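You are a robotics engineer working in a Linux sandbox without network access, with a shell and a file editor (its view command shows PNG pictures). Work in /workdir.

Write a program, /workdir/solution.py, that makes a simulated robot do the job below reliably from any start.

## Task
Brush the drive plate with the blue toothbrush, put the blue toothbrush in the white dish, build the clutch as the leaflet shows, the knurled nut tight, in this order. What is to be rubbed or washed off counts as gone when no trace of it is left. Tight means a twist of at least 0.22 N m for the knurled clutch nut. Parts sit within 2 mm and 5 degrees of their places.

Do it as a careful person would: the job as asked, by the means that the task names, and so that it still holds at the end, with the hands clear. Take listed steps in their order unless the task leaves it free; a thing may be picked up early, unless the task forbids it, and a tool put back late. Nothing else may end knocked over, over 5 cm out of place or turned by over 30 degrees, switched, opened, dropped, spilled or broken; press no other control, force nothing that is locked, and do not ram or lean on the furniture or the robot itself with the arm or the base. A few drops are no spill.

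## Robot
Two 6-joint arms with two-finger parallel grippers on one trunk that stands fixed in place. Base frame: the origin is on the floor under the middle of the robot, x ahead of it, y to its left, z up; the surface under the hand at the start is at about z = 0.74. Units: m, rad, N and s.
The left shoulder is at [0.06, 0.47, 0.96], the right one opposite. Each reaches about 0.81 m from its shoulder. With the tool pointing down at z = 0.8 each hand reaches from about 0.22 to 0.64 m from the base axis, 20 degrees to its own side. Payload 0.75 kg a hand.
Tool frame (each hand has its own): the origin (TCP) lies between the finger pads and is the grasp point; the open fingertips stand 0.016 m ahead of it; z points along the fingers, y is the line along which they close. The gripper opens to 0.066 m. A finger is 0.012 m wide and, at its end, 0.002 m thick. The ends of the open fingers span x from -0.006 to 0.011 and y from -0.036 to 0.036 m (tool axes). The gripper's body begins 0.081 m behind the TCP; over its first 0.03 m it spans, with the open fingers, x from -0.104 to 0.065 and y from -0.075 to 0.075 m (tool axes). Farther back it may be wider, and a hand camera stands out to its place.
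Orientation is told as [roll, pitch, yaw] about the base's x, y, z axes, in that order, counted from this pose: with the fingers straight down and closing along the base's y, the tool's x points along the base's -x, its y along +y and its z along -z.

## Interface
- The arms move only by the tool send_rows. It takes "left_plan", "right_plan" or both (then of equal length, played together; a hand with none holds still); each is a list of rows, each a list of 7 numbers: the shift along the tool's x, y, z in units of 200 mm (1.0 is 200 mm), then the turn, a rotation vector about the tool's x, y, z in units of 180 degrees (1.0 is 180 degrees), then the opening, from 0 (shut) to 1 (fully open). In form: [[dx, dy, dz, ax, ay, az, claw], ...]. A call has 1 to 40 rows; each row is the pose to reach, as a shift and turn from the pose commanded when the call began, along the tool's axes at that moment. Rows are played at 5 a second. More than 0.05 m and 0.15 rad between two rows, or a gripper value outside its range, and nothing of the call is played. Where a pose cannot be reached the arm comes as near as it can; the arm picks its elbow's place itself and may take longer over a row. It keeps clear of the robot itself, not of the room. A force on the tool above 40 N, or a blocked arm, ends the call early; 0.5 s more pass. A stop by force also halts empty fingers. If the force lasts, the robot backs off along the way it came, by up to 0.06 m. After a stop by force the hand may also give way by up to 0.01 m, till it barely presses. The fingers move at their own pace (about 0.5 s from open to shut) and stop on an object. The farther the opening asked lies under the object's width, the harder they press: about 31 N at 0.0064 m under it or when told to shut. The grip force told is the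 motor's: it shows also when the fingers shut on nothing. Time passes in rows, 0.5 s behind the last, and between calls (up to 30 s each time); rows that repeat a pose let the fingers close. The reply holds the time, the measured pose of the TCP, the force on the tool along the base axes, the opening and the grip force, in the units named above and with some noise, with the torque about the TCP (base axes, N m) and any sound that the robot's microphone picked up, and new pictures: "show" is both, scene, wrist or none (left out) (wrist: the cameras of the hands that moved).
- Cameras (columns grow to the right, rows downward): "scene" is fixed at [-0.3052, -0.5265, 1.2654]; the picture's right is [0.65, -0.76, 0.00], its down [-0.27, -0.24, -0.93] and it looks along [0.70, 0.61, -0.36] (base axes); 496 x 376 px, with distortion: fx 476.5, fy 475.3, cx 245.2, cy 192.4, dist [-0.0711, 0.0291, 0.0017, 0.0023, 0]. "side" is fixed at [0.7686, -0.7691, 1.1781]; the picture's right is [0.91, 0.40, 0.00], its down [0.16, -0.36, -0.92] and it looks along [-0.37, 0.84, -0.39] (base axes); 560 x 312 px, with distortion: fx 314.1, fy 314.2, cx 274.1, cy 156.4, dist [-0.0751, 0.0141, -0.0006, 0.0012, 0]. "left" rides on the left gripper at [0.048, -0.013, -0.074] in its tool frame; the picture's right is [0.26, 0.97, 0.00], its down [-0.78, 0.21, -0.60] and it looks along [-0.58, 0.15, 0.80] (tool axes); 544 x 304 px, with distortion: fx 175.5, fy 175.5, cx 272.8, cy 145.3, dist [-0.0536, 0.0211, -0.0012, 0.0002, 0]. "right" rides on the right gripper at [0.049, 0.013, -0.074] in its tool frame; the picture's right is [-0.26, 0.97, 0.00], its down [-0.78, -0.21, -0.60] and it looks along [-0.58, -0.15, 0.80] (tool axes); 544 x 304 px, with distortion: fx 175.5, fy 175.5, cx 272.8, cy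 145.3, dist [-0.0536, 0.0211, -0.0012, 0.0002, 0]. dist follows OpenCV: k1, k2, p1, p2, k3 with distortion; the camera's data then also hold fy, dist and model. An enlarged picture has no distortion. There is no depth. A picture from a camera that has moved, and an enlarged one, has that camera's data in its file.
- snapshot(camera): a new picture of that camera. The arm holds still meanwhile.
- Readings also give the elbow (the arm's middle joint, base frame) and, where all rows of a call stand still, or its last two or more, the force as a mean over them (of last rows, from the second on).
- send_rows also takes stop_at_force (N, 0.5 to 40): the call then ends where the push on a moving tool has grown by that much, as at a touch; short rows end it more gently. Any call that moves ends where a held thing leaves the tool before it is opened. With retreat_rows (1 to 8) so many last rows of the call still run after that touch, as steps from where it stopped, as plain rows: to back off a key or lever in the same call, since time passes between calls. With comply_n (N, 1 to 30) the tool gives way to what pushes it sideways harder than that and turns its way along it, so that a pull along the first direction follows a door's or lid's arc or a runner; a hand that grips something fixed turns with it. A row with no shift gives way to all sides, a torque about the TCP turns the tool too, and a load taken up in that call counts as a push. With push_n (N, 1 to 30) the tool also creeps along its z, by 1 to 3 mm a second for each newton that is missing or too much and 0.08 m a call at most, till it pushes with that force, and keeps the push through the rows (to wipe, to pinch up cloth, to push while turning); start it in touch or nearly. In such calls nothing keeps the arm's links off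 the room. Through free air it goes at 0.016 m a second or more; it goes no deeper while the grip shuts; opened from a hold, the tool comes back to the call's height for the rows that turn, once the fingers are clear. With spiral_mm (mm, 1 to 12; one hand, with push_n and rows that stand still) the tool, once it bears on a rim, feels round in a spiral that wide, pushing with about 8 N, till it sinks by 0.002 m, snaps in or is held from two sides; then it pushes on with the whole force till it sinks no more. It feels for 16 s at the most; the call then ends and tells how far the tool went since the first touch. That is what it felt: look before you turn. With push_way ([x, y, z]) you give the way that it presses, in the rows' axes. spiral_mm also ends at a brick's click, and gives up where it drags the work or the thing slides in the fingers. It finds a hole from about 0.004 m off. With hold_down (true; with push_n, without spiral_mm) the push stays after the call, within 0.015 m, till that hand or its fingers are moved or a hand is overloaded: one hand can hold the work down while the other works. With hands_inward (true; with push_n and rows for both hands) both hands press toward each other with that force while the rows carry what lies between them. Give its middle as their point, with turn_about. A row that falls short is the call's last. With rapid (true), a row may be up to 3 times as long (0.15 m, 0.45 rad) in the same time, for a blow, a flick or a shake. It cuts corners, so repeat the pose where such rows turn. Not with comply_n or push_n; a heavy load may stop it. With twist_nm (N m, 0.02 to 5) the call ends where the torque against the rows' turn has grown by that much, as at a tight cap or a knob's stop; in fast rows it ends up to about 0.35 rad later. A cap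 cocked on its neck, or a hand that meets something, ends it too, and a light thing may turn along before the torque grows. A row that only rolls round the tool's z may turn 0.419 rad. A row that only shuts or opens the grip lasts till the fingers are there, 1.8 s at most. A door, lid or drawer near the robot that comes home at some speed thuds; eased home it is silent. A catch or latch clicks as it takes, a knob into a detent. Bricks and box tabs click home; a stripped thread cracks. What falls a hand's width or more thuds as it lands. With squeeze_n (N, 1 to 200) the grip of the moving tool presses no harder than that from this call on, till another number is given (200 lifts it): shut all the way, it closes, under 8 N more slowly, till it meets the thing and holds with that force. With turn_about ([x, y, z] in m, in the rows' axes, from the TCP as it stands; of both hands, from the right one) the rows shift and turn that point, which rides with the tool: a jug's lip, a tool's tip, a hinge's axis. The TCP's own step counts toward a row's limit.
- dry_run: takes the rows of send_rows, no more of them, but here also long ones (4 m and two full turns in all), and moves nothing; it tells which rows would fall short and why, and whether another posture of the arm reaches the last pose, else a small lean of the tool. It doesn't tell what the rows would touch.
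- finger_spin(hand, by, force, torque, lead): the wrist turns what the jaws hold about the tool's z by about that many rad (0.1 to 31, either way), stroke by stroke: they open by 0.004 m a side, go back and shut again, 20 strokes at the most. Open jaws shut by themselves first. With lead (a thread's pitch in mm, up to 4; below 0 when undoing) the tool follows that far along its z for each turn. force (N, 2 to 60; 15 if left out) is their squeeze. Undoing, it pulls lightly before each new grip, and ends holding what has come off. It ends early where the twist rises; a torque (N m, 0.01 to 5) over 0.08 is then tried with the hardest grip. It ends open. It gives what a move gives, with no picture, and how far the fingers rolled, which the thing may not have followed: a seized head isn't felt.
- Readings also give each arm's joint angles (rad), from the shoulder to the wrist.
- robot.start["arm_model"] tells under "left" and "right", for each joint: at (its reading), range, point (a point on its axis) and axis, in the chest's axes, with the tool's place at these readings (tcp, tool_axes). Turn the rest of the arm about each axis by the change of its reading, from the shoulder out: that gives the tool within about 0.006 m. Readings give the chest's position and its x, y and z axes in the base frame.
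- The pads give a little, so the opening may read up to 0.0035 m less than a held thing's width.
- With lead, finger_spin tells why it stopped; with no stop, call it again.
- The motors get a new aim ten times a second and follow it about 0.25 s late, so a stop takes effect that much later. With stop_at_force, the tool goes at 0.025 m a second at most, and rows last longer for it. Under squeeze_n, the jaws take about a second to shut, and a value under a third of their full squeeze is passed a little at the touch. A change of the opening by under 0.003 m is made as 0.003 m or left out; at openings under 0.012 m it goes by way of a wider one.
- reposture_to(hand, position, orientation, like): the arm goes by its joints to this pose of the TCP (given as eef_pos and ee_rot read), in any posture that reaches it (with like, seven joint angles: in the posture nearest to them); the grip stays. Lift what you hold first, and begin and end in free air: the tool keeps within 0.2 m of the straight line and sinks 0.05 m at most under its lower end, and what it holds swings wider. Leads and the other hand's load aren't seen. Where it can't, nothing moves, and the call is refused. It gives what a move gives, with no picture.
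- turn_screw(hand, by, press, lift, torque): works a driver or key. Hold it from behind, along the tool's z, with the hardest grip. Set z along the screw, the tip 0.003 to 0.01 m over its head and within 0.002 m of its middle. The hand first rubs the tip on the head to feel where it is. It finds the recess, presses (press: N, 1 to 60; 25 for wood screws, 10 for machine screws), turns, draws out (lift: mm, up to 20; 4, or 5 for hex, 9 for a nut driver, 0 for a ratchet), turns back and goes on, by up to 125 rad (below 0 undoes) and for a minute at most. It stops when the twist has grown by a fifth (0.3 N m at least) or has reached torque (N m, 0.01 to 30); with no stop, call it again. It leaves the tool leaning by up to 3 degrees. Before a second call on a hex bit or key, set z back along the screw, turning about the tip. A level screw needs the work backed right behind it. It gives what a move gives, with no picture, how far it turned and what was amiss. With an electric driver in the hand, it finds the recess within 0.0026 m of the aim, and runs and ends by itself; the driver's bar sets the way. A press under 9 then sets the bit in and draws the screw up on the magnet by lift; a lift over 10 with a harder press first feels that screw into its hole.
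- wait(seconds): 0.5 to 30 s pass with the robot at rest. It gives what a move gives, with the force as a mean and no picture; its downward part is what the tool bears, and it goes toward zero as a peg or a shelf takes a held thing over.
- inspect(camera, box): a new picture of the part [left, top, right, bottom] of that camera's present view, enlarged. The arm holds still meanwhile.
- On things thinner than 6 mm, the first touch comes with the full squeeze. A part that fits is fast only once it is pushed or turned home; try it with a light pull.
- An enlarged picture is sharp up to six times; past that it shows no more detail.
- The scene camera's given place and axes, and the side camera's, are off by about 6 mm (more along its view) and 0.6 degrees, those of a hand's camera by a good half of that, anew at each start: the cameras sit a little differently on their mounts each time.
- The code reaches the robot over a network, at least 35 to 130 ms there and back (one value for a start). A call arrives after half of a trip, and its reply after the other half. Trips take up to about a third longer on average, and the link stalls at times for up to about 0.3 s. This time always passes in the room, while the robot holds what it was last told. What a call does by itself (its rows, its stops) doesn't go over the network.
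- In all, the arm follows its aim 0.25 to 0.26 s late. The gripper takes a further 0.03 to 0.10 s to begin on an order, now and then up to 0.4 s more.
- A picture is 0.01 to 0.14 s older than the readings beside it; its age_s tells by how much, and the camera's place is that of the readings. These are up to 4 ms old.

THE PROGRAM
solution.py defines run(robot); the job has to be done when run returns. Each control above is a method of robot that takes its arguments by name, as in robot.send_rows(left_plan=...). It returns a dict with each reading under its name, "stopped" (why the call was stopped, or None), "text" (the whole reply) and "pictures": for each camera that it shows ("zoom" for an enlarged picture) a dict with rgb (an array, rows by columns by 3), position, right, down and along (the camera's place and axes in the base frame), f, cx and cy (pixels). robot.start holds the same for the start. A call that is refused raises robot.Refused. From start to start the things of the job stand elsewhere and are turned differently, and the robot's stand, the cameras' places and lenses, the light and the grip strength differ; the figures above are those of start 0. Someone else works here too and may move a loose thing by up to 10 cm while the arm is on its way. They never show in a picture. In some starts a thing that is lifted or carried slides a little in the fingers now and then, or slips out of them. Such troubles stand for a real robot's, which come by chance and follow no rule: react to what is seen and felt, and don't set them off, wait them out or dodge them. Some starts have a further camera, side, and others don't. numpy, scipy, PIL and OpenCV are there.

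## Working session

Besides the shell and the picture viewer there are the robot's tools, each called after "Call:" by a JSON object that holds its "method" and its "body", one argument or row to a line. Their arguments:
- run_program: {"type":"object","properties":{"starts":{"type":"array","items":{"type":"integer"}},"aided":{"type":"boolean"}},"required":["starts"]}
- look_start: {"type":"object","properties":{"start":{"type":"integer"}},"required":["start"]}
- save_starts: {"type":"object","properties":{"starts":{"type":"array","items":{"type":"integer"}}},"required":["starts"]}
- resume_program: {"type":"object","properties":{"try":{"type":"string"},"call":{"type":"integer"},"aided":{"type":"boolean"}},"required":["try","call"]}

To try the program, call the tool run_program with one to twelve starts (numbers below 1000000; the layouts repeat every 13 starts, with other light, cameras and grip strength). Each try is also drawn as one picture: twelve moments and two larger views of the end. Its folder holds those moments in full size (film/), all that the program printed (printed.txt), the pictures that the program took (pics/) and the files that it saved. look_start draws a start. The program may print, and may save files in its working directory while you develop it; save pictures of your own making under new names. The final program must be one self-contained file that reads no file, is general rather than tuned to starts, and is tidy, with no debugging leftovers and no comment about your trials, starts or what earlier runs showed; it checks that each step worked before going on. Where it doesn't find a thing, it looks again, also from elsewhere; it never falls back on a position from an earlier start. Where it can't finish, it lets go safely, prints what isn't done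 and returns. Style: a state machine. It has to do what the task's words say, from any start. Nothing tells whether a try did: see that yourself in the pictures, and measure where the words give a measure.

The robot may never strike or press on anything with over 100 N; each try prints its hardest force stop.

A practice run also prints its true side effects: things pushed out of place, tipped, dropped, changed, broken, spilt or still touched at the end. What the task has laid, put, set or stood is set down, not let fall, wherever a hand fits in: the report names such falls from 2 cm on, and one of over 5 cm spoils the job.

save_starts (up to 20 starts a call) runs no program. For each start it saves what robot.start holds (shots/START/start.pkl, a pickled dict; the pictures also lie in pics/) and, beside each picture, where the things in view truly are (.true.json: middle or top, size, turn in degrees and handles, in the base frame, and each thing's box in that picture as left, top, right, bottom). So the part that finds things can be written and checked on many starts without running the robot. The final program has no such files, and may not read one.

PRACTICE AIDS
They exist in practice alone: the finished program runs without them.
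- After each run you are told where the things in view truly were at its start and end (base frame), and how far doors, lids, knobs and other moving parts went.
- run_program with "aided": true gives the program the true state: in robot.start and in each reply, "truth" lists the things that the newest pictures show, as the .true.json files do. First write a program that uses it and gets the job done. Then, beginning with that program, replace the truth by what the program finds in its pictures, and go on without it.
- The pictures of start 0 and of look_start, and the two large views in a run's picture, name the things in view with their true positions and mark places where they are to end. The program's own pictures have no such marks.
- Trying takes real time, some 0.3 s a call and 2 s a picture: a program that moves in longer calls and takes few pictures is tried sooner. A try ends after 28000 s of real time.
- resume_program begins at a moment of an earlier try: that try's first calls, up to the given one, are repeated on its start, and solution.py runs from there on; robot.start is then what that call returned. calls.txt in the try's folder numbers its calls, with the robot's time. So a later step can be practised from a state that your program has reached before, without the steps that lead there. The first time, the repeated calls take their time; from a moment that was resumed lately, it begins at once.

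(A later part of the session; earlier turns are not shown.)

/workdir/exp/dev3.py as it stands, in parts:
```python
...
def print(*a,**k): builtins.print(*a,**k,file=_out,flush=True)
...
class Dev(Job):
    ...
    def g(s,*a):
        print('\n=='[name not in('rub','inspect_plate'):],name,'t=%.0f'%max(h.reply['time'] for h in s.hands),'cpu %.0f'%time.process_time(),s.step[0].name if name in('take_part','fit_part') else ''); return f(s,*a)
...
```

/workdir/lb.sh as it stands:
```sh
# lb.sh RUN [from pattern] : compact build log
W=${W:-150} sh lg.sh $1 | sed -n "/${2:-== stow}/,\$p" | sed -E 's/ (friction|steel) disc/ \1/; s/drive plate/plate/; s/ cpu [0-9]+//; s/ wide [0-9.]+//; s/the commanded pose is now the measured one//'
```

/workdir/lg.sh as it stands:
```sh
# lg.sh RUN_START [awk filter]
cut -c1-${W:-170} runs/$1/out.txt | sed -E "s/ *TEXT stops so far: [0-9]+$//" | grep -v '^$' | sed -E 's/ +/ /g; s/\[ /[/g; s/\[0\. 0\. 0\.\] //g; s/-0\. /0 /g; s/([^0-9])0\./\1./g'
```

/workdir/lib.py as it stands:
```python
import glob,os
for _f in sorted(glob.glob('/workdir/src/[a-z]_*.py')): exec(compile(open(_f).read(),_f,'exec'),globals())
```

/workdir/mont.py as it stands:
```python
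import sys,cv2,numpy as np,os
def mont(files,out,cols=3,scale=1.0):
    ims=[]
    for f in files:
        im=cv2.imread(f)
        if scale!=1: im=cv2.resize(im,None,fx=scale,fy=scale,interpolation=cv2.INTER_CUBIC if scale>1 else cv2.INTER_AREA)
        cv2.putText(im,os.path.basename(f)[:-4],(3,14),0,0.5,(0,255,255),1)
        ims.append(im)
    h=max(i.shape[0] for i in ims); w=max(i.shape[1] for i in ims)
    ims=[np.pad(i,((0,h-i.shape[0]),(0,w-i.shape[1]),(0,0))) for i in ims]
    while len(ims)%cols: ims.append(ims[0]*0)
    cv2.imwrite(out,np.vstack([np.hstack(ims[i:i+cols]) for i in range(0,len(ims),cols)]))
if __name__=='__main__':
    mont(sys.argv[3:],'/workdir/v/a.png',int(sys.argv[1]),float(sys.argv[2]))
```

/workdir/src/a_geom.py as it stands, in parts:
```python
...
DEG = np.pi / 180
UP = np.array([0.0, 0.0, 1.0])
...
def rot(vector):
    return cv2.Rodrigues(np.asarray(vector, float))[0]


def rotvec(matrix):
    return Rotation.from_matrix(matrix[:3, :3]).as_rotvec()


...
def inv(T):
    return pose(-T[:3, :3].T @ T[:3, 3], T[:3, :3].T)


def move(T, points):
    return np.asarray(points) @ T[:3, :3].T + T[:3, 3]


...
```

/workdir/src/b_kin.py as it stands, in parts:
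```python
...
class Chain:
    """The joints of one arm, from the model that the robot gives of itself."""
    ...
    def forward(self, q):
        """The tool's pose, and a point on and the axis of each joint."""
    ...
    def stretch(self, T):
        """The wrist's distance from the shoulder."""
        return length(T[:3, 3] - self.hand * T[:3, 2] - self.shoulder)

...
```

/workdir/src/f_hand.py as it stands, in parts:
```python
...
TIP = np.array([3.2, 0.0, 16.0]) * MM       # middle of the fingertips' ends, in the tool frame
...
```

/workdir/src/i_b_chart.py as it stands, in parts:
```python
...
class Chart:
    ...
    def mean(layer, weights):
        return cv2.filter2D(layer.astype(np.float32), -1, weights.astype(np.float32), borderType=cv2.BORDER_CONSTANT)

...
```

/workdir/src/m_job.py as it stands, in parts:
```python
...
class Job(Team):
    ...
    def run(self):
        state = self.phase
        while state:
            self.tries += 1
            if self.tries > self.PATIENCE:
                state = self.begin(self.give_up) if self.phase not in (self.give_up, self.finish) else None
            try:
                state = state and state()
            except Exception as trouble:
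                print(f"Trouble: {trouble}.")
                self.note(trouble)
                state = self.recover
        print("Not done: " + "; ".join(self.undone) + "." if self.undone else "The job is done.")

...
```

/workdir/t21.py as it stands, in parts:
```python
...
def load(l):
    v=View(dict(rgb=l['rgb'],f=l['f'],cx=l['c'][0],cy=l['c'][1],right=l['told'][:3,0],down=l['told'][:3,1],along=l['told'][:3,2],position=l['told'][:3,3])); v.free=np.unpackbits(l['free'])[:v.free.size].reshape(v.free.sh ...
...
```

Call:
{"method": "run_program", "body": {
  "starts": [66,77,67,73],
  "aided": true
}}

```text
start 66: the program ran to its end; ended at 2654 s after 1068 calls; force stops 0; side effects: none; picture: runs/034_start66/film.png
truly, at the start (base frame, m): blue toothbrush middle [0.496, -0.244, 0.755], turned 8.0 degrees; drive plate middle [0.462, -0.095, 0.757], turned 88.0 degrees; brush dish top [0.587, -0.354, 0.744], turned -98.0 degrees; friction disc middle [0.712, 0.212, 0.756], turned -92.0 degrees; steel disc middle [0.697, -0.146, 0.755], turned -104.0 degrees; friction disc middle [0.658, 0.427, 0.756], turned -95.0 degrees; clutch spring middle [0.639, 0.319, 0.751], turned 85.0 degrees; clutch spring middle [0.52, 0.155, 0.751], turned 108.0 degrees; clutch spring middle [0.475, 0.053, 0.751], turned -147.0 degrees; clutch spring middle [0.593, -0.034, 0.751], turned -94.0 degrees; clutch spring middle [0.451, 0.093, 0.751], turned 21.0 degrees; clutch spring middle [0.409, 0.363, 0.751], turned -124.0 degrees; clutch spring middle [0.529, 0.0, 0.751], turned -37.0 degrees; spring cover middle [0.546, 0.243, 0.746], turned -2.0 degrees; knurled clutch nut middle [0.453, 0.307, 0.747], turned -17.0 degrees; brush rest middle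 [0.475, -0.247, 0.748], turned 8.0 degrees
truly, at the end (base frame, m): blue toothbrush middle [0.596, -0.357, 0.748], turned -15.0 degrees; drive plate middle [0.62, 0.07, 0.809], turned -91.0 degrees; brush dish top [0.587, -0.354, 0.744], turned -98.0 degrees; friction disc middle [0.62, 0.071, 0.788], turned -89.0 degrees; steel disc middle [0.62, 0.07, 0.79], turned 28.0 degrees; friction disc middle [0.62, 0.07, 0.793], turned -90.0 degrees; clutch spring middle [0.607, 0.106, 0.806], turned 22.0 degrees; clutch spring middle [0.616, 0.032, 0.806], turned -163.0 degrees; clutch spring middle [0.588, 0.049, 0.806], turned 152.0 degrees; clutch spring middle [0.64, 0.103, 0.806], turned -169.0 degrees; clutch spring middle [0.647, 0.044, 0.806], turned -58.0 degrees; clutch spring middle [0.658, 0.075, 0.806], turned 53.0 degrees; clutch spring middle [0.584, 0.082, 0.806], turned -22.0 degrees; spring cover middle [0.621, 0.07, 0.823], turned -98.0 degrees; knurled clutch nut middle [0.62, 0.07, 0.837], turned 158.0 degrees; brush rest middle [0.474, -0.247, 0.748], turned 8.0 degrees

start 77: the program ran to its end; ended at 1803 s after 736 calls; force stops 0; side effects: none; picture: runs/034_start77/film.png
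truly, at the start (base frame, m): blue toothbrush middle [0.398, -0.086, 0.755], turned -1.0 degrees; drive plate middle [0.358, 0.019, 0.757], turned 87.0 degrees; brush dish top [0.539, -0.235, 0.744], turned -116.0 degrees; friction disc middle [0.573, 0.418, 0.756], turned -86.0 degrees; steel disc middle [0.546, 0.02, 0.755], turned -73.0 degrees; friction disc middle [0.579, 0.571, 0.756], turned -80.0 degrees; clutch spring middle [0.396, 0.456, 0.751], turned 17.0 degrees; clutch spring middle [0.376, 0.626, 0.751], turned 45.0 degrees; clutch spring middle [0.422, 0.535, 0.751], turned -115.0 degrees; clutch spring middle [0.375, 0.559, 0.751], turned -99.0 degrees; clutch spring middle [0.355, 0.503, 0.751], turned 43.0 degrees; clutch spring middle [0.485, 0.507, 0.751], turned -163.0 degrees; clutch spring middle [0.489, 0.346, 0.751], turned 77.0 degrees; spring cover middle [0.368, 0.292, 0.746], turned -146.0 degrees; knurled clutch nut middle [0.622, 0.22, 0.747], turned 140.0 degrees; brush rest middle [0.376, -0.086, 0.748], turned 0.0 degrees
truly, at the end (base frame, m): blue toothbrush middle [0.546, -0.237, 0.748], turned -18.0 degrees; drive plate middle [0.52, 0.22, 0.809], turned -90.0 degrees; brush dish top [0.539, -0.235, 0.744], turned -116.0 degrees; friction disc middle [0.52, 0.22, 0.793], turned 180.0 degrees; steel disc middle [0.52, 0.22, 0.791], turned -30.0 degrees; friction disc middle [0.52, 0.22, 0.788], turned -135.0 degrees; clutch spring middle [0.517, 0.182, 0.806], turned -28.0 degrees; clutch spring middle [0.489, 0.198, 0.806], turned -30.0 degrees; clutch spring middle [0.539, 0.252, 0.806], turned -164.0 degrees; clutch spring middle [0.558, 0.226, 0.806], turned -144.0 degrees; clutch spring middle [0.547, 0.194,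 0.806], turned -107.0 degrees; clutch spring middle [0.506, 0.255, 0.806], turned 166.0 degrees; clutch spring middle [0.483, 0.23, 0.806], turned 61.0 degrees; spring cover middle [0.52, 0.22, 0.823], turned -143.0 degrees; knurled clutch nut middle [0.52, 0.22, 0.837], turned -157.0 degrees; wooden rest middle [0.579, 0.572, 0.747], turned -80.0 degrees

start 67: the program ran to its end; ended at 1642 s after 695 calls; force stops 0; side effects: none; picture: runs/034_start67/film.png
truly, at the start (base frame, m): blue toothbrush middle [0.462, -0.114, 0.755], turned -8.0 degrees; drive plate middle [0.371, 0.003, 0.757], turned -89.0 degrees; brush dish top [0.495, -0.28, 0.744], turned -87.0 degrees; friction disc middle [0.54, 0.347, 0.756], turned -101.0 degrees; steel disc middle [0.545, -0.008, 0.755], turned -91.0 degrees; friction disc middle [0.557, 0.535, 0.756], turned -97.0 degrees; clutch spring middle [0.316, 0.532, 0.751], turned 36.0 degrees; clutch spring middle [0.382, 0.439, 0.751], turned 0.0 degrees; clutch spring middle [0.549, 0.113, 0.751], turned -105.0 degrees; clutch spring middle [0.286, 0.372, 0.751], turned -103.0 degrees; clutch spring middle [0.434, 0.36, 0.751], turned 1.0 degrees; clutch spring middle [0.38, 0.307, 0.751], turned -161.0 degrees; clutch spring middle [0.36, 0.647, 0.751], turned -68.0 degrees; spring cover middle [0.283, 0.278, 0.746], turned -120.0 degrees; knurled clutch nut middle [0.275, 0.128, 0.747], turned 34.0 degrees; brush rest middle [0.441, -0.111, 0.748], turned -8.0 degrees
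truly, at the end (base frame, m): blue toothbrush middle [0.503, -0.279, 0.748], turned -5.0 degrees; drive plate middle [0.47, 0.17, 0.809], turned -91.0 degrees; brush dish top [0.495, -0.28, 0.744], turned -87.0 degrees; friction disc middle [0.47, 0.17, 0.793], turned -135.0 degrees; steel disc middle [0.471, 0.17, 0.791], turned 149.0 degrees; friction disc middle [0.47, 0.17, 0.788], turned -135.0 degrees; clutch spring middle [0.457, 0.206, 0.806], turned -13.0 degrees; clutch spring middle [0.508, 0.175, 0.806], turned -30.0 degrees; clutch spring middle [0.438, 0.149, 0.806], turned 150.0 degrees; clutch spring middle [0.498, 0.144, 0.806], turned -118.0 degrees; clutch spring middle [0.49, 0.203, 0.806], turned -161.0 degrees; clutch spring middle [0.434, 0.182, 0.806], turned -145.0 degrees; spring cover middle [0.47, 0.17, 0.823], turned -111.0 degrees; knurled clutch nut middle [0.47, 0.17, 0.837], turned 46.0 degrees; wooden rest middle [0.557, 0.534, 0.747], turned -97.0 degrees; wooden rest middle [0.54, 0.347, 0.747], turned -101.0 degrees

start 73: the program ran to its end; ended at 1167 s after 444 calls; force stops 0; side effects: none; picture: runs/034_start73/film.png
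truly, at the start (base frame, m): blue toothbrush middle [0.433, -0.212, 0.755], turned 7.0 degrees; drive plate middle [0.406, -0.075, 0.757], turned 175.0 degrees; brush dish top [0.492, -0.329, 0.744], turned -84.0 degrees; friction disc middle [0.62, 0.299, 0.756], turned -79.0 degrees; steel disc middle [0.608, -0.097, 0.755], turned -103.0 degrees; friction disc middle [0.537, 0.466, 0.756], turned -94.0 degrees; clutch spring middle [0.279, 0.095, 0.751], turned -82.0 degrees; clutch spring middle [0.321, 0.332, 0.751], turned 2.0 degrees; clutch spring middle [0.327, 0.399, 0.751], turned 73.0 degrees; clutch spring middle [0.653, 0.209, 0.751], turned 132.0 degrees; clutch spring middle [0.318, 0.135, 0.751], turned 18.0 degrees; clutch spring middle [0.419, 0.44, 0.751], turned 6.0 degrees; clutch spring middle [0.409, 0.356, 0.751], turned 123.0 degrees; spring cover middle [0.389, 0.225, 0.746], turned -163.0 degrees; knurled clutch nut middle [0.365, 0.055, 0.747], turned -152.0 degrees; brush rest middle [0.412, -0.215, 0.748], turned 8.0 degrees
truly, at the end (base frame, m): blue toothbrush middle [0.494, -0.327, 0.748], turned 178.0 degrees; drive plate middle [0.408, -0.066, 0.757], turned 166.0 degrees; brush dish top [0.492, -0.329, 0.744], turned -84.0 degrees; friction disc middle [0.496, 0.312, 0.742], turned -135.0 degrees; steel disc middle [0.608, -0.097, 0.755], turned -103.0 degrees; friction disc middle [0.301, -0.003, 0.742], turned 161.0 degrees; clutch spring middle [0.279, 0.095, 0.751], turned -82.0 degrees; clutch spring middle [0.321, 0.332, 0.751], turned 2.0 degrees; clutch spring middle [0.327, 0.399, 0.751], turned 73.0 degrees; clutch spring middle [0.653, 0.209, 0.751], turned 132.0 degrees; clutch spring middle [0.318, 0.135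, 0.751], turned 18.0 degrees; clutch spring middle [0.409, 0.356, 0.751], turned 123.0 degrees; spring cover middle [0.389, 0.225, 0.746], turned -163.0 degrees; knurled clutch nut middle [0.365, 0.055, 0.747], turned -152.0 degrees; wooden rest middle [0.538, 0.466, 0.747], turned -95.0 degrees; white dish middle [0.492, -0.329, 0.75], turned -84.0 degrees
```

```bash
cd /workdir; for d in runs/034_*; do echo "$(basename $d): $(grep -E 'Trouble|The job is done|Not done' $d/out.txt | sed 's/Trouble: //; s/the //' | uniq -c | awk '{$1=$1};1' | tr '\n' ';' | cut -c1-460)"; done; sh lb.sh 034_start73 | cut -c1-150 | head -120
```

```text
034_start66: 3 drive plate is not where it was.;1 The job is done.;
034_start67: 1 steel disc does not sit in its place.;1 fingers missed the steel disc.;1 The job is done.;
034_start73: 3 friction disc does not go onto the hub.;1 friction disc does not sit in its place.;1 fingers missed the friction disc.;1 friction disc does not sit in its place.;1 Not done: build clutch; tighten the nut.;
034_start77: 1 friction disc slipped out of the hand.;1 The job is done.;
== stow t=682 
 58 sight dish 1.00 50 [.2 -3.1 -.5 -.1 . 0 ] T(492,-329,4) d[5 -1 6] y-84/6 tNone
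 place t24 h 157 s.472
 59 hold toothbrush .93 41 [-1.3 -1.6 2.4 -.1 1.9 . ] w10.9 T(494,-329,34) d[6 0 3] y178/178 t179
 set [2. .2 2.4] [-3.7 -1.2 6.2] w10.9
 60 sight toothbrush 1.00 134 [4.1 -1. 2.1 -1.1 -4.1 .2] T(494,-327,8) d[2 -2 4] y178/178 t176
 61 sight dish 1.00 117 [-1.4 -.3 -.2 . 0 -.1] T(492,-329,4) d[4 -1 5] y-84/6 tNone
== clear_jig t=714 
== take_part t=714 friction
 62 sight friction .97 252 [-1.4 .8 -.3 -.5 -.4 9.9] T(620,299,16) d[4 -2 -1] y-79/10 t0
 63 sight disc rest .68 67 [1.4 .1 -.2 . . .3] 
 cost .3 grip left t10 h 23 s.541 w24 
 64 sight friction .96 152 [-.2 .4 .7 .3 . .4] T(620,299,16) d[4 -2 0] y-79/10 t0
 take [1.4 1.6 1.2] [1.1 -.7 2.9] w35.1
 take [-3.8 1.8 -2.1] [-3.6 1.7 3.8] w35.1
 take [2.1 -2.5 1.9] [-.2 .5 1.4] w35.1
 take [1.9 .1 .7] [1.5 1.1 1.8] w35.1
 take [-3.4 .9 -3.3] [-5.2 1.7 1.3] w35.1
 closed [-2. .4 -2.3] [-5.7 2. . ] w23.4
 65 hold friction .82 102 [-1.3 1.7 -.9 1.7 -.5 -3.5] w23.4 T(620,301,51) d[4 -2 -2] y-82/7 t0
== fit_part t=765 friction
 place t10 h 37 s.532
 66 hold friction .96 117 [.2 0 0 .1 -.1 .1] w23.4 T(522,121,119) d[2 -1 0] y-90/0 t1
 67 hold friction .95 116 [.1 -.1 -.2 .1 .2 .1] w23.4 T(519,119,67) d[2 -1 0] y-90/-1 t5
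 68 sight jig .87 58 [.3 1.2 1. -.3 .2 .8] 
 disc [-.45 1.17 -.19] yaw .1 dip 5.0 [-1.2 1.8 4.9]
 disc [.55 1.36 -.15] yaw .1 dip 5.0 [-2.5 2.2 6. ]
 disc [.17 -.9 2.77] yaw .1 dip 5.0 [-.6 .2 8.5]
 disc [-.77 -.57 2.69] yaw -.1 dip 5.0 [.6 -.8 9.4]
 disc [-.49 .81 2.56] yaw -.1 dip 5.0 [-.8 -.1 8. ]
 disc [-.62 -.4 2.75] yaw .0 dip 5.0 [-6.1 4.1 8.3]
 disc [.35 1.38 -.02] yaw .1 dip 5.0 [1. .3 3.7]
 disc [-1.18 -1.47 2.84] yaw -.0 dip 5.0 [-.6 .6 8. ]
Trouble: the friction does not go onto the hub.
== recover t=810 
 69 hold friction .95 116 [.2 -.2 -.3 . -.1 .1] w23.4 T(517,119,121) d[2 0 0] y-90/0 t5
== fit_part t=813 friction
 place t10 h 37 s.531
 70 hold friction .97 118 [.3 -.2 -.2 . . 0 ] w23.4 T(521,121,116) d[2 -1 0] y-90/0 t0
 71 hold friction .96 117 [0 -.4 -.1 .1 .2 .2] w23.4 T(521,118,68) d[2 0 0] y-90/0 t5
 72 sight jig .78 56 [-.3 . .4 -.2 -.1 .5] 
 disc [-1.07 1.59 -.2 ] yaw -.1 dip 5.0 [-3.2 2.7 2.8]
 disc [1.05 -.71 2.64] yaw -.0 dip 5.0 [-3.4 2.2 7.6]
 disc [.3 -.81 2.72] yaw -.1 dip 5.0 [-2. 2.1 7.5]
 disc [-.76 1.28 -.38] yaw -.0 dip 5.0 [-1.6 2.5 4.2]
 disc [-.05 -.44 2.47] yaw -.0 dip 5.0 [-5.3 3.6 9.2]
 disc [1.99 -.29 1.77] yaw -.0 dip 5.0 [1. -.2 1.6]
 disc [-.94 -.95 2.58] yaw -.2 dip 5.0 [-4.2 3.3 7.8]
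 disc [-.24 -1.18 2.66] yaw -.3 dip 5.0 [.2 -.5 12.3]
Trouble: the friction does not go onto the hub.
== recover t=857 
 73 hold friction .95 116 [.1 . -.2 .1 -.3 .1] w23.4 T(517,120,120) d[1 0 0] y-90/-1 t5
== fit_part t=860 friction
 place t10 h 37 s.531
 74 hold friction .97 118 [.1 -.2 -.3 . . 0 ] w23.4 T(518,120,115) d[2 0 0] y-90/-1 t0
 75 hold friction .94 115 [.1 .2 -.2 .1 .1 .1] w23.4 T(520,121,70) d[2 -1 0] y-90/0 t5
 76 sight jig .81 57 [.2 .4 .1 . -.1 .6] 
 disc [.17 1.11 -.04] yaw .0 dip 5.0 [.3 .9 6.1]
 disc [1.76 -1.6 2.04] yaw .1 dip 5.0 [3. -1.7 2.4]
 disc [-.11 1.27 .01] yaw .1 dip 5.0 [-2.5 2.1 4.9]
 disc [.38 .03 2.9 ] yaw -.1 dip 5.0 [.4 .4 9. ]
 disc [-.7 -.33 3.01] yaw -.2 dip 5.0 [-2.1 1.6 7.7]
 disc [-.79 .98 -.14] yaw -.0 dip 5.0 [-3.7 4. 3.9]
 disc [.51 1.15 -.18] yaw .1 dip 5.0 [-.1 .6 5.4]
 disc [-1.11 .98 -.21] yaw -.2 dip 5.0 [-2.1 1.2 4. ]
Trouble: the friction does not go onto the hub.
== recover t=901 
 77 hold friction .93 113 [.1 0 -.3 -.1 -.2 0 ] w23.4 T(518,122,127) d[2 0 -1] y-90/0 t5
== fit_part t=904 friction
 place t10 h 37 s.531
== put_down t=904 
 place t10 h -26 s.456
 78 hold friction .93 112 [-.1 -.3 -.1 0 -.1 -.1] w23.4 T(494,309,22) d[3 -2 -1] y-135/-45 t1
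 set [-.7 0 7.2] [-5.6 1.2 8.7] w23.4
== take_part t=920 friction
 79 sight friction .97 259 [-.7 1.7 -1.2 -.5 -.1 -5.2] T(537,466,16) d[4 -2 -1] y-94/-5 t0
 80 sight disc rest .68 59 [-1.9 .5 .2 0 . .8] 
 cost .3 grip left t10 h 1 s.446 w24 
 81 sight friction .96 193 [.6 -.2 .3 .1 .1 .1] T(537,466,16) d[5 -2 -1] y-94/-5 t0
 take [-2.5 -.7 -1.6] [-1.5 .2 1.5] w35.1
 take [.9 -.6 -1. ] [-1. .3 1.9] w35.1
 closed [2.1 -.9 -1.3] [1.8 -1. 3.8] w23.4
 82 hold friction .96 162 [3.3 .6 -.2 .1 -.1 -2.1] w23.4 T(538,466,50) d[4 -1 -1] y-97/-7 t0
== fit_part t=939 friction
 place t10 h -2 s.544
 83 hold friction .95 160 [-.2 -.6 0 . .2 -.1] w23.4 T(524,124,119) d[2 -2 0] y-135/-45 t1
 84 hold friction .91 153 [. -.2 .1 -.1 -.1 0 ] w23.4 T(519,121,67) d[2 -2 0] y-135/-45 t5
 85 sight jig .77 75 [-.8 -1.8 .3 .1 .1 -.1] 
 disc [-.54 .39 1.8 ] yaw .0 dip 5.0 [-5. 3.7 4.1]
 disc [-.57 1.69 1.94] yaw .2 dip 5.0 [-7.7 6.9 6.1]
 disc [1.77 -1.68 1.8 ] yaw .2 dip 5.0 [.5 -1.5 7.6]
 disc [1.01 -.22 2.32] yaw .1 dip 5.0 [-.1 1.7 6.1]
 disc [-.22 .18 1.72] yaw .1 dip 5.0 [-2.1 2.8 3.5]
 disc [.15 -.2 1.59] yaw .1 dip 5.0 [-1. .5 5. ]
== check_seat t=979 
 86 sight friction .57 95 [2.6 -8.6 1. 2.3 .8 -2.8] T(514,112,55) d[3 -2 -6] y-138/-48 t9
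 87 sight friction .87 213 [2.3 -8.2 5.9 8.5 2.1 -2.8] T(514,112,55) d[3 -2 -1] y-138/-48 t9
 88 sight friction .42 81 [5. .2 .8 2.9 -.8 -3.5] T(514,112,55) d[11 2 -6] y-138/-49 t9
Trouble: the friction does not sit in its place.
== recover t=986 
== take_part t=988 friction
 89 sight friction .95 251 [-.2 .1 .1 .5 .1 .1] T(514,112,55) d[3 -1 -1] y-138/-48 t9
 cost 9.9== shift t=994 
 shiftplan left friction c inf False
 shiftplan right friction c inf False
 grip left t 9 h -6 s.586 w24 flush
 90 sight friction .97 178 [-.2 .2 .9 -.3 .3 0 ] T(514,112,55) d[3 -1 0] y-138/-48 t9
 take [1.1 1.6 8.7] [-10.8 8.7 14.3] w35.1
 take [1.8 1.8 8.8] [-1.3 -.6 16. ] w35.1
 take [3.3 2.3 9. ] [-.9 .7 17.1] w35.1
 take [3.2 1.8 8.9] [-.5 -.2 14.6] w35.1
 take [2.2 .5 8.6] [-4. 3.1 12.8] w35.1
 closed [5. .2 7. ] [.5 -1. 12.3] w.0
Trouble: the fingers missed the friction.
== recover t=1026 
== take_part t=1027 friction
 91 sight friction .91 216 [-.2 -12.8 .7 3.5 -1.5 3.8] T(505,104,54) d[2 -2 -1] y-134/-44 t12
 cost 2.6 grip left t 8 h -47 s.526 w24 
 92 sight friction .96 166 [-.2 -1.3 -.1 .3 -.8 .1] T(505,104,54) d[1 -3 -1] y-134/-44 t12
 take [-.7 .8 2.4] [-4.2 5.2 6.4] w35.1
```

```bash
cd /workdir && sh lb.sh 034_start73 | cut -c1-150 | tail -n +121; cat > t24.py <<'EOF'
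import pickle,sys,numpy as np
np.set_printoptions(precision=2,suppress=True,linewidth=190,sign=' ',floatmode='fixed')
D=pickle.load(open(f'runs/{sys.argv[1]}/log.pkl','rb')); t0,t1=map(float,sys.argv[2:4])
for m in D['moves']:
    if t0<=m['t']<=t1:
        r=m['route']; print('%5.0f %-9s n%2d L%d'%(m['t'],m['by'][:9],len(r),m['learn'] is not None),'miss',np.degrees(m['q']-r[-1]),'side',''.join('+' if s>.5 else '-' if s<-.5 else '0' for s in m['side']),'lead',np.degrees(m['lag'][:,0]+m['lag'][:,1]*m['side'])[:3],'dn',np.degrees(r[-1]-r[max(-len(r),-6)])[:3],'F%.0f'%m['force'][2])
EOF
python3 t24.py 034_start73 714 812
```

```text
 take [-1.2 1.3 2.4] [-3.5 2.8 7.6] w34.7
 take [.6 -.4 2.3] [-1.2 1.1 6. ] w34.7
 take [.8 .1 2.3] [-.1 -1.1 9.2] w34.7
 take [.7 . 2.1] [1.4 .2 7.2] w34.7
 closed [.6 -.4 2.9] [-2.3 1.7 8.8] w22.6
 93 hold friction .95 147 [1.1 -.4 .2 -.5 1.1 -.2] w22.6 T(504,105,81) d[1 -3 0] y-134/-44 t12
== fit_part t=1054 friction
 place t10 h -3 s.542
 94 hold friction .94 157 [-.6 -.2 0 0 . 0 ] w22.6 T(517,117,63) d[2 -2 0] y-90/-1 t5
 95 sight jig .78 68 [.2 -.3 0 -.2 . -.2] 
 disc [1.63 .14 1.58] yaw .1 dip 5.0 [-.3 .3 7.7]
 disc [-1.5 -.68 1.26] yaw -.3 dip 5.0 [-3.7 2.6 4.2]
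 disc [.42 .7 1.35] yaw .1 dip 5.0 [-.6 .8 6.3]
 disc [-.2 1.5 1.16] yaw .2 dip 5.0 [-4.1 4. 5.2]
 disc [-.24 -.29 .43] yaw -.1 dip 5.0 [-3.8 3.2 2. ]
== check_seat t=1093 
 96 sight friction .56 96 [-3.2 -4.9 1.2 1.5 -1.1 -1.6] T(516,115,55) d[2 -2 -6] y-91/-2 t9
 97 sight friction .85 208 [-2.8 -4.3 6. 6.5 -5.3 -1.8] T(516,115,55) d[3 -2 -1] y-91/-2 t9
 98 sight friction .45 93 [1.7 -1.3 2.1 2.3 -5.7 -3.4] T(516,115,55) d[7 2 -5] y-91/-4 t9
Trouble: the friction does not sit in its place.
== recover t=1100 
== take_part t=1101 friction
 99 sight friction .94 253 [0 .2 .1 .2 0 .1] T(516,115,55) d[2 -1 -1] y-91/-2 t9
 cost 24.4== shift t=1107 
 shiftplan left friction c inf False
 shiftplan right friction c inf False
 grip left t51 h 33 s.443 w24 flush
 100 sight friction .97 160 [.1 1.1 2.5 .2 .1 -.3] T(516,115,55) d[2 -1 1] y-91/-3 t9
 take [.9 -.8 1.1] [-3.9 2.8 5.2] w34.3
 closed [1. -1.2 .6] [-2.6 2.3 4.9] w22.6
 101 hold friction .52 71 [-1.1 -.9 .9 -1.1 1.6 6.6] w22.6 T(516,117,87) d[-1 -2 2] y-90/4 t6
== give_up t=1130 
== put_down t=1130 
 place t47 h -52 s.485
 102 hold friction .57 78 [0 .3 .3 -.2 .3 -.3] w22.6 T(297,0,17) d[0 2 1] y160/-106 t2
 set [1.6 -.9 2.7] [-2.7 5.1 5.9] w22.6
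== finish t=1154 
Not done: build the clutch; tighten the nut.
  714 view      n 4 L1 miss [-0.02 -0.11  0.30 -0.19  0.25  0.34] side +00-++ lead [ 0.16 -0.92  0.32] dn [ 0.11 -0.87  0.67] F-2
  722 park      n34 L1 miss [-0.02 -0.25  0.15  0.58 -0.19 -0.62] side -0+++- lead [ 0.04 -0.78  0.27] dn [-2.62 -4.03  3.71] F1
  735 view      n58 L1 miss [-0.07  1.59 -1.76 -0.25  1.31  0.95] side ++-0++ lead [ 0.08  0.39 -0.40] dn [ 1.44  4.22 -5.38] F1
  740 take      n19 L1 miss [ 0.23 -0.93  1.23  0.17 -0.25 -0.49] side -++--+ lead [ 0.01 -1.10  1.66] dn [-0.16  0.66  2.52] F2
  743 poise     n 8 L1 miss [-0.02  0.08 -0.13  0.05 -0.38  0.11] side +++--+ lead [-0.05 -0.30  0.57] dn [ 0.00  0.90  0.11] F1
  745 poise     n 9 L1 miss [ 0.00 -0.18  0.39 -0.06  0.29 -0.01] side +++--+ lead [-0.04 -0.35  0.66] dn [ 0.00  0.90  0.11] F2
  747 poise     n 9 L1 miss [ 0.07 -0.29  0.05  0.10 -0.53  0.05] side +++--+ lead [-0.04 -0.24  0.42] dn [ 0.00  0.90  0.11] F2
  750 poise     n 9 L1 miss [ 0.16 -0.10  0.31 -0.20 -0.35  0.39] side +++--+ lead [-0.08 -0.07  0.39] dn [ 0.00  0.90  0.11] F2
  752 take      n 8 L1 miss [-0.17 -0.03 -0.19 -0.05  0.03 -0.05] side +++--+ lead [-0.18 -0.01  0.20] dn [ 0.00  0.91  0.08] F3
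  754 take      n 9 L1 miss [-0.11  0.12  0.09  0.12  0.81 -0.22] side +++--+ lead [-0.07  0.01  0.31] dn [ 0.00  0.91  0.08] F4
  757 take      n 9 L1 miss [ 0.14  0.05 -0.46  0.16 -0.05 -0.10] side +++--+ lead [-0.01 -0.06  0.26] dn [ 0.00  0.91  0.08] F1
  759 take      n 9 L1 miss [-0.11  0.22 -0.60  0.17  0.23 -0.35] side +++--+ lead [-0.09 -0.09  0.53] dn [ 0.00  0.91  0.08] F2
  762 take      n 9 L1 miss [ 0.07 -0.04  0.76 -0.26 -0.25  0.14] side +++--+ lead [-0.03 -0.22  0.89] dn [ 0.00  0.91  0.08] F1
  763 take      n 6 L0 miss [ 0.07  0.02  0.43 -0.23 -0.19  0.22] side +++--+ lead [-0.07 -0.19  0.44] dn [ 0.00  0.00  0.00] F0
  765 take      n 7 L0 miss [ 0.07  0.56 -0.38 -0.31  0.29  0.36] side +--++- lead [-0.08 -1.70  0.04] dn [-0.00 -2.18 -0.58] F-3
  770 fit_part  n16 L1 miss [-0.24 -0.64  0.50 -0.37 -0.60  0.08] side +++--+ lead [-0.07 -0.19  0.44] dn [ 1.96  0.85  2.10] F1
  772 fit_disc  n 6 L0 miss [-0.09  0.47 -0.69 -0.14  0.62  0.12] side ++--++ lead [ 0.12  0.31 -0.36] dn [ 1.21  4.16 -2.21] F-1
  774 poise     n 8 L1 miss [-0.12  0.44 -0.96  0.01  0.46  0.17] side +++--+ lead [ 0.12  0.31  0.04] dn [ 0.00  0.72  0.45] F1
  776 poise     n 9 L1 miss [ 0.08 -0.12  0.03 -0.02  0.13 -0.13] side +++--+ lead [ 0.19  0.04  0.64] dn [ 0.00  0.72  0.45] F1
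  779 poise     n 9 L1 miss [ 0.04 -0.07  0.13  0.02 -0.05 -0.11] side +++--+ lead [ 0.15  0.11  0.63] dn [ 0.00  0.72  0.45] F2
  781 poise     n 9 L1 miss [ 0.04  0.29 -0.36  0.00  0.51  0.02] side +++--+ lead [ 0.12  0.15  0.55] dn [ 0.00  0.72  0.45] F1
  784 poise     n 9 L1 miss [ 0.04  0.19 -0.54 -0.11  0.18  0.05] side +++--+ lead [ 0.09 -0.02  0.77] dn [ 0.00  0.72  0.45] F1
  787 poise     n 9 L1 miss [ 0.14  0.01  0.15 -0.08  0.01  0.19] side +++--+ lead [ 0.07 -0.13  1.09] dn [ 0.00  0.72  0.45] F2
  789 poise     n 9 L1 miss [-0.17  0.24 -0.41  0.19 -0.07 -0.26] side +++--+ lead [-0.02 -0.14  1.00] dn [ 0.00  0.72  0.45] F1
  791 poise     n 9 L1 miss [-0.02 -0.18  0.09 -0.00  0.03 -0.04] side +++--+ lead [ 0.08 -0.29  1.25] dn [ 0.00  0.72  0.45] F1
  794 fit_disc  n 8 L0 miss [-0.05 -0.29  0.40 -0.05 -0.10  0.13] side +++--+ lead [ 0.10 -0.18  1.20] dn [ 0.00  0.84  0.42] F5
  796 fit_disc  n 9 L0 miss [-0.18 -0.27  0.34 -0.00 -0.13 -0.01] side +++--+ lead [ 0.10 -0.18  1.20] dn [ 0.00  0.84  0.43] F6
  798 fit_disc  n 9 L0 miss [ 0.05 -0.58  0.41 -0.20 -0.23  0.23] side +++--+ lead [ 0.10 -0.18  1.20] dn [ 0.00  0.84  0.43] F8
  801 fit_disc  n 9 L0 miss [ 0.14 -0.70  0.65 -0.33 -0.34  0.18] side +++--+ lead [ 0.10 -0.18  1.20] dn [ 0.00  0.84  0.43] F9
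  803 fit_disc  n 9 L0 miss [ 0.00 -0.86  1.00 -0.21 -0.58  0.01] side +++--+ lead [ 0.10 -0.18  1.20] dn [ 0.00  0.84  0.43] F8
  806 fit_disc  n 9 L0 miss [ 0.14 -0.56  0.31 -0.25  0.20  0.19] side +++--+ lead [ 0.10 -0.18  1.20] dn [ 0.00  0.84  0.43] F8
  808 fit_disc  n 9 L0 miss [-0.07 -0.40  0.58 -0.19 -0.23  0.14] side +++--+ lead [ 0.10 -0.18  1.20] dn [ 0.00  0.84  0.43] F4
  810 fit_disc  n 9 L0 miss [ 0.16 -0.70  0.60 -0.03 -0.13  0.15] side +++--+ lead [ 0.10 -0.18  1.20] dn [ 0.00  0.84  0.43] F8
```

```bash
cd /workdir && cat > t25.py <<'EOF'
import pickle,sys,numpy as np,glob
np.set_printoptions(precision=2,suppress=True,linewidth=190,sign=' ',floatmode='fixed')
for f in sorted(glob.glob('runs/03[1234]*/log.pkl')):
    M=pickle.load(open(f,'rb'))['moves']; o=[]
    for h in('left','right'):
        d=[]
        for a,b in zip(M,M[1:]):
            if a['hand']==b['hand']==h and a['by']==b['by']=='poise' and np.abs(a['route'][-1]-b['route'][-1]).max()<.01:
                cmd=lambda m:m['route'][-1]+m['lag'][:,0]+m['lag'][:,1]*m['side']
                d.append((b['q']-cmd(b))-(a['q']-cmd(a)))
        o+=[len(d),np.degrees(np.sqrt(np.mean(np.square(d),0)/2)) if d else '']
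    print(f[5:-8],*o)
EOF
python3 t25.py; head -c 1500 runs/034_start73/calls.txt; ls runs/034_start73 | grep -v '^d[0-9]'
```

```text
031_start40 116 [ 0.06  0.17  0.32  0.24  0.30  0.25] 8 [ 0.06  0.10  0.19  0.24  0.20  0.22]
031_start42 141 [ 0.07  0.19  0.35  0.19  0.26  0.21] 11 [ 0.04  0.18  0.29  0.12  0.25  0.14]
031_start43 15 [ 0.10  0.13  0.26  0.17  0.31  0.28] 8 [ 0.11  0.12  0.51  0.14  0.33  0.19]
031_start45 69 [ 0.06  0.12  0.20  0.14  0.23  0.17] 2 [ 0.02  0.10  0.05  0.08  0.14  0.05]
032_start53 83 [ 0.08  0.16  0.27  0.25  0.21  0.24] 18 [ 0.09  0.18  0.32  0.23  0.28  0.25]
032_start57 86 [ 0.08  0.14  0.24  0.17  0.25  0.20] 5 [ 0.10  0.02  0.10  0.18  0.19  0.11]
032_start61 113 [ 0.08  0.18  0.33  0.15  0.27  0.17] 13 [ 0.09  0.12  0.25  0.42  0.24  0.50]
032_start64 12 [ 0.05  0.15  0.18  0.15  0.15  0.20] 11 [ 0.09  0.11  0.14  0.18  0.17  0.18]
033_start54 0  0 
033_start56 0  0 
033_start59 0  0 
033_start62 0  0 
034_start66 185 [ 0.08  0.27  0.54  0.23  0.34  0.27] 14 [ 0.08  0.14  0.33  0.33  0.32  0.35]
034_start67 95 [ 0.08  0.13  0.21  0.14  0.23  0.18] 5 [ 0.06  0.11  0.16  0.20  0.17  0.14]
034_start73 41 [ 0.08  0.18  0.31  0.12  0.25  0.16] 3 [ 0.09  0.07  0.11  0.18  0.08  0.21]
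034_start77 102 [ 0.09  0.12  0.19  0.14  0.21  0.18] 8 [ 0.04  0.16  0.24  0.11  0.29  0.10]
1 8.6 s send_rows
2 11.2 s send_rows
3 19.8 s send_rows
4 24.6 s send_rows
5 24.7 s inspect
6 26.1 s send_rows
7 26.2 s inspect
8 27.9 s send_rows
9 27.9 s inspect
10 29.6 s send_rows
11 29.7 s inspect
12 34.9 s send_rows
13 35.0 s inspect
14 40.8 s send_rows
15 40.9 s inspect
16 45.1 s send_rows
17 45.1 s inspect
18 51.4 s send_rows
19 51.4 s inspect
20 56.6 s send_rows
21 56.7 s inspect
22 64.7 s send_rows
23 64.8 s inspect
24 69.4 s send_rows
25 69.5 s inspect
26 72.8 s send_rows
27 72.9 s inspect
28 76.6 s send_rows
29 76.7 s inspect
30 82.3 s send_rows
31 82.4 s inspect
32 88.1 s send_rows
33 88.2 s inspect
34 94.5 s send_rows
35 94.6 s inspect
36 101.2 s send_rows
37 101.2 s inspect
38 112.2 s send_rows
39 112.2 s inspect
40 121.8 s send_rows
41 128.4 s send_rows
42 133.6 s send_rows
43 133.7 s inspect
44 135.1 s send_rows
45 135.2 s inspect
46 136.9 s send_rows
47 136.9 s inspect
48 138.5 s send_rows
49 138.6 s inspect
50 144.0 s send_rows
51 144.1 s inspect
52 150.1 s send_rows
53 150.2 s inspect
54 154.8 s send_rows
55 154.8 s inspect
56 158.5 s send_rows
57 158.5 s inspect
58 163.8 s send_rows
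59 163.8 s inspect
60 168.8 s send_rows
61 168.9 s inspect
62 173.5 s send_rows
63 173.6 s inspect
64 179.1 s send_rows
65 179.2 s inspect
66 183.2 s send_rows
67 183.3 s inspect
68 187.8 s send_rows
69 187.9 s inspect
70 196.7 s send_rows
71 199.5 s send_rows
72 208.2 s send_rows
73 214.5 s send_rows
74 214.6 s inspect
75 230.2 s send_rows
76 236.6 s send_rows
77 245.0 s sendcalls.txt
film
film.png
log.pkl
out.txt
pics
printed.txt
solution.py
```

```bash
cd /workdir && cat > t25.py <<'EOF'
from lib import *
import pickle,sys,glob
np.set_printoptions(precision=2,suppress=True,linewidth=190,sign=' ',floatmode='fixed')
def rows(f):
    D=pickle.load(open(f,'rb')); M=D['moves']; ch=Chain(D['start']['arm_model']['left'],np.array(D['start']['chest position']).round(2))
    for m in M:
        if m['hand']=='left':
            T=ch.forward(m['q'])[0]; G=ch.forward(m['route'][-1])[0]; a=np.arctan2(*(T[:3,3]-ch.shoulder)[1::-1]); R=rot(UP*a)
            m['e']=(move(T,TIP)-move(m['aim'],TIP))@R*1e3; m['g']=(move(T,TIP)-move(G,TIP))@R*1e3; m['r']=rotvec(T@inv(m['aim']))@R/DEG; m['s']=ch.stretch(T)
    return M
if __name__=='__main__':
  for f in sorted(glob.glob('runs/03[124]*/log.pkl')):
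    M=rows(f); d=[];g=[]
    for a,b in zip(M,M[1:]):
        if a['hand']==b['hand']=='left' and a['by']==b['by']=='poise' and np.abs(a['route'][-1]-b['route'][-1]).max()<.01: d.append(np.r_[b['e']-a['e'],b['r']-a['r']]); g.append(b['g'])
    print(f[5:-8],len(d),np.sqrt(np.mean(np.square(d),0)/2),np.sqrt(np.mean(np.square(g),0)))
  M=rows('runs/034_start73/log.pkl')
  for m in M:
    if 740<m['t']<812 and m['hand']=='left': print('%4.0f %-9s'%(m['t'],m['by']),'e',m['e'],'r',m['r'],'g',m['g'])
EOF
python3 t25.py
```

```text
031_start40 116 [ 0.84  0.62  1.44  0.12  0.26  0.11] [ 1.06  0.79  1.76]
031_start42 141 [ 0.68  0.55  1.18  0.13  0.20  0.11] [ 0.81  0.72  1.34]
031_start43 15 [ 0.63  0.67  0.70  0.10  0.20  0.14] [ 0.74  0.86  0.80]
031_start45 69 [ 0.49  0.40  0.56  0.10  0.17  0.11] [ 0.55  0.55  0.67]
032_start53 83 [ 0.92  0.74  1.44  0.14  0.23  0.11] [ 1.13  0.97  1.73]
032_start57 86 [ 0.65  0.50  0.72  0.14  0.18  0.12] [ 0.80  0.68  0.85]
032_start61 113 [ 0.82  0.64  1.05  0.12  0.20  0.11] [ 1.01  0.77  1.34]
032_start64 12 [ 1.01  0.33  1.16  0.11  0.19  0.13] [ 1.05  0.66  1.76]
034_start66 185 [ 0.96  0.74  1.82  0.12  0.27  0.14] [ 1.21  0.92  2.12]
034_start67 95 [ 0.66  0.52  0.66  0.12  0.18  0.12] [ 0.76  0.68  0.78]
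034_start73 41 [ 0.97  0.74  1.06  0.09  0.23  0.14] [ 1.08  1.12  1.62]
034_start77 102 [ 0.58  0.57  0.69  0.12  0.17  0.11] [ 0.70  0.68  1.03]
 740 take      e [-0.46 -5.46  0.02] r [-0.87  0.40 -0.26] g [-3.29 -2.80  2.80]
 743 poise     e [ 1.77 -3.71 -0.46] r [-0.93 -0.03  0.12] g [ 1.91 -0.03  0.02]
 745 poise     e [-1.74 -3.47 -0.83] r [-0.83  0.63  0.06] g [-2.82  0.24 -0.37]
 747 poise     e [ 2.04 -4.67  2.12] r [-0.98 -0.33  0.05] g [ 2.66 -1.11  2.81]
 750 poise     e [ 0.80 -5.28  0.60] r [-0.82 -0.19  0.17] g [-0.18 -1.04 -0.38]
 752 take      e [ 2.00 -2.98  1.97] r [-0.81 -0.31  0.23] g [ 1.14  1.87  1.22]
 754 take      e [-2.47 -2.86 -0.47] r [-0.86  0.79  0.19] g [-4.01  0.87 -1.95]
 757 take      e [ 1.94 -5.11  2.21] r [-0.99 -0.08  0.01] g [ 2.78 -1.92  1.92]
 759 take      e [ 2.72 -3.76  2.15] r [-1.03 -0.01 -0.06] g [ 1.91  0.58  0.73]
 762 take      e [-1.49 -3.88 -1.42] r [-0.77  0.48 -0.06] g [-3.46  0.10 -3.27]
 763 take      e [-2.04 -3.93 -2.37] r [-0.68  0.55 -0.01] g [-1.95  0.01 -2.27]
 765 take      e [ -6.46  -2.95 -20.64] r [-0.43  2.41  0.14] g [-0.58  0.36 -3.60]
 770 fit_part  e [ 0.73 -0.77  3.76] r [-0.63 -0.42 -0.04] g [ 0.96  3.53  3.77]
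 772 fit_disc  e [-0.47 -0.08 -0.21] r [-0.55  0.32  0.19] g [ 0.25  1.42 -0.98]
 774 poise     e [ 3.05 -0.43  3.39] r [-0.71 -0.32  0.34] g [ 2.39  1.08  0.61]
 776 poise     e [ 1.87 -1.50  4.17] r [-0.68 -0.22  0.01] g [-0.31 -0.67  1.01]
 779 poise     e [ 1.67 -1.70  3.78] r [-0.70 -0.22 -0.06] g [-0.33 -0.46  0.01]
 781 poise     e [ 1.11 -1.77  2.80] r [-0.65  0.19  0.06] g [-0.69 -0.26 -0.97]
 784 poise     e [ 3.25 -1.75  4.14] r [-0.56 -0.17  0.03] g [ 1.86 -0.10  0.94]
 787 poise     e [ 1.66 -2.72  2.91] r [-0.52  0.05  0.05] g [-0.87 -1.02 -0.85]
 789 poise     e [ 3.78 -1.47  2.89] r [-0.73 -0.19  0.00] g [ 1.78  0.85 -0.36]
 791 poise     e [ 2.95 -1.55  4.28] r [-0.66 -0.17  0.01] g [-0.12  0.27  1.25]
 794 fit_disc  e [ 2.09 -0.93  4.58] r [-0.61 -0.17  0.18] g [-0.99  0.70  0.86]
 796 fit_disc  e [ 2.41  0.06  4.58] r [-0.66 -0.20  0.17] g [-0.67  1.69  0.86]
 798 fit_disc  e [ 3.40 -1.55  7.37] r [-0.52 -0.59  0.10] g [ 0.32  0.07  3.65]
 801 fit_disc  e [ 2.83 -1.96  7.37] r [-0.39 -0.57 -0.12] g [-0.26 -0.34  3.65]
 803 fit_disc  e [ 2.18 -1.02  7.17] r [-0.52 -0.59 -0.13] g [-0.91  0.60  3.45]
 806 fit_disc  e [ 2.28 -2.03  7.59] r [-0.42 -0.24  0.02] g [-0.80 -0.41  3.86]
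 808 fit_disc  e [ 1.91 -0.34  4.79] r [-0.50 -0.23  0.13] g [-1.16  1.29  1.06]
 810 fit_disc  e [ 2.23 -3.05  7.48] r [-0.65 -0.41 -0.02] g [-0.85 -1.43  3.75]
```

```bash
cd /workdir && python3 mont.py 2 1.3 runs/034_start73/d067* runs/034_start73/d068* runs/034_start73/d084* runs/034_start73/d086* runs/034_start73/d087* runs/034_start73/d094* runs/034_start73/d096* runs/034_start73/d097*; python3 t24.py 034_start73 1085 1094
```

```text
 1086 fit_disc  n 9 L0 miss [-0.10 -0.13 -0.23 -0.10  0.64  0.19] side ++++-- lead [-0.01 -0.07  0.78] dn [ 0.00  0.84  0.42] F5
 1088 fit_disc  n 9 L0 miss [-0.01 -0.35  0.42 -0.02 -0.28 -0.14] side ++++-- lead [-0.01 -0.07  0.78] dn [ 0.00  0.84  0.42] F2
 1090 release   n 4 L0 miss [ 0.22  0.08  0.24 -0.01  0.12 -0.11] side +0++-- lead [-0.01 -0.53  0.78] dn [ 0.00  0.00  0.00] F-0
 1093 release   n11 L0 miss [-0.18  0.08  0.57  0.19 -0.49 -0.32] side +---++ lead [-0.01 -1.59  0.14] dn [ 0.08 -1.45 -1.64] F-3
```

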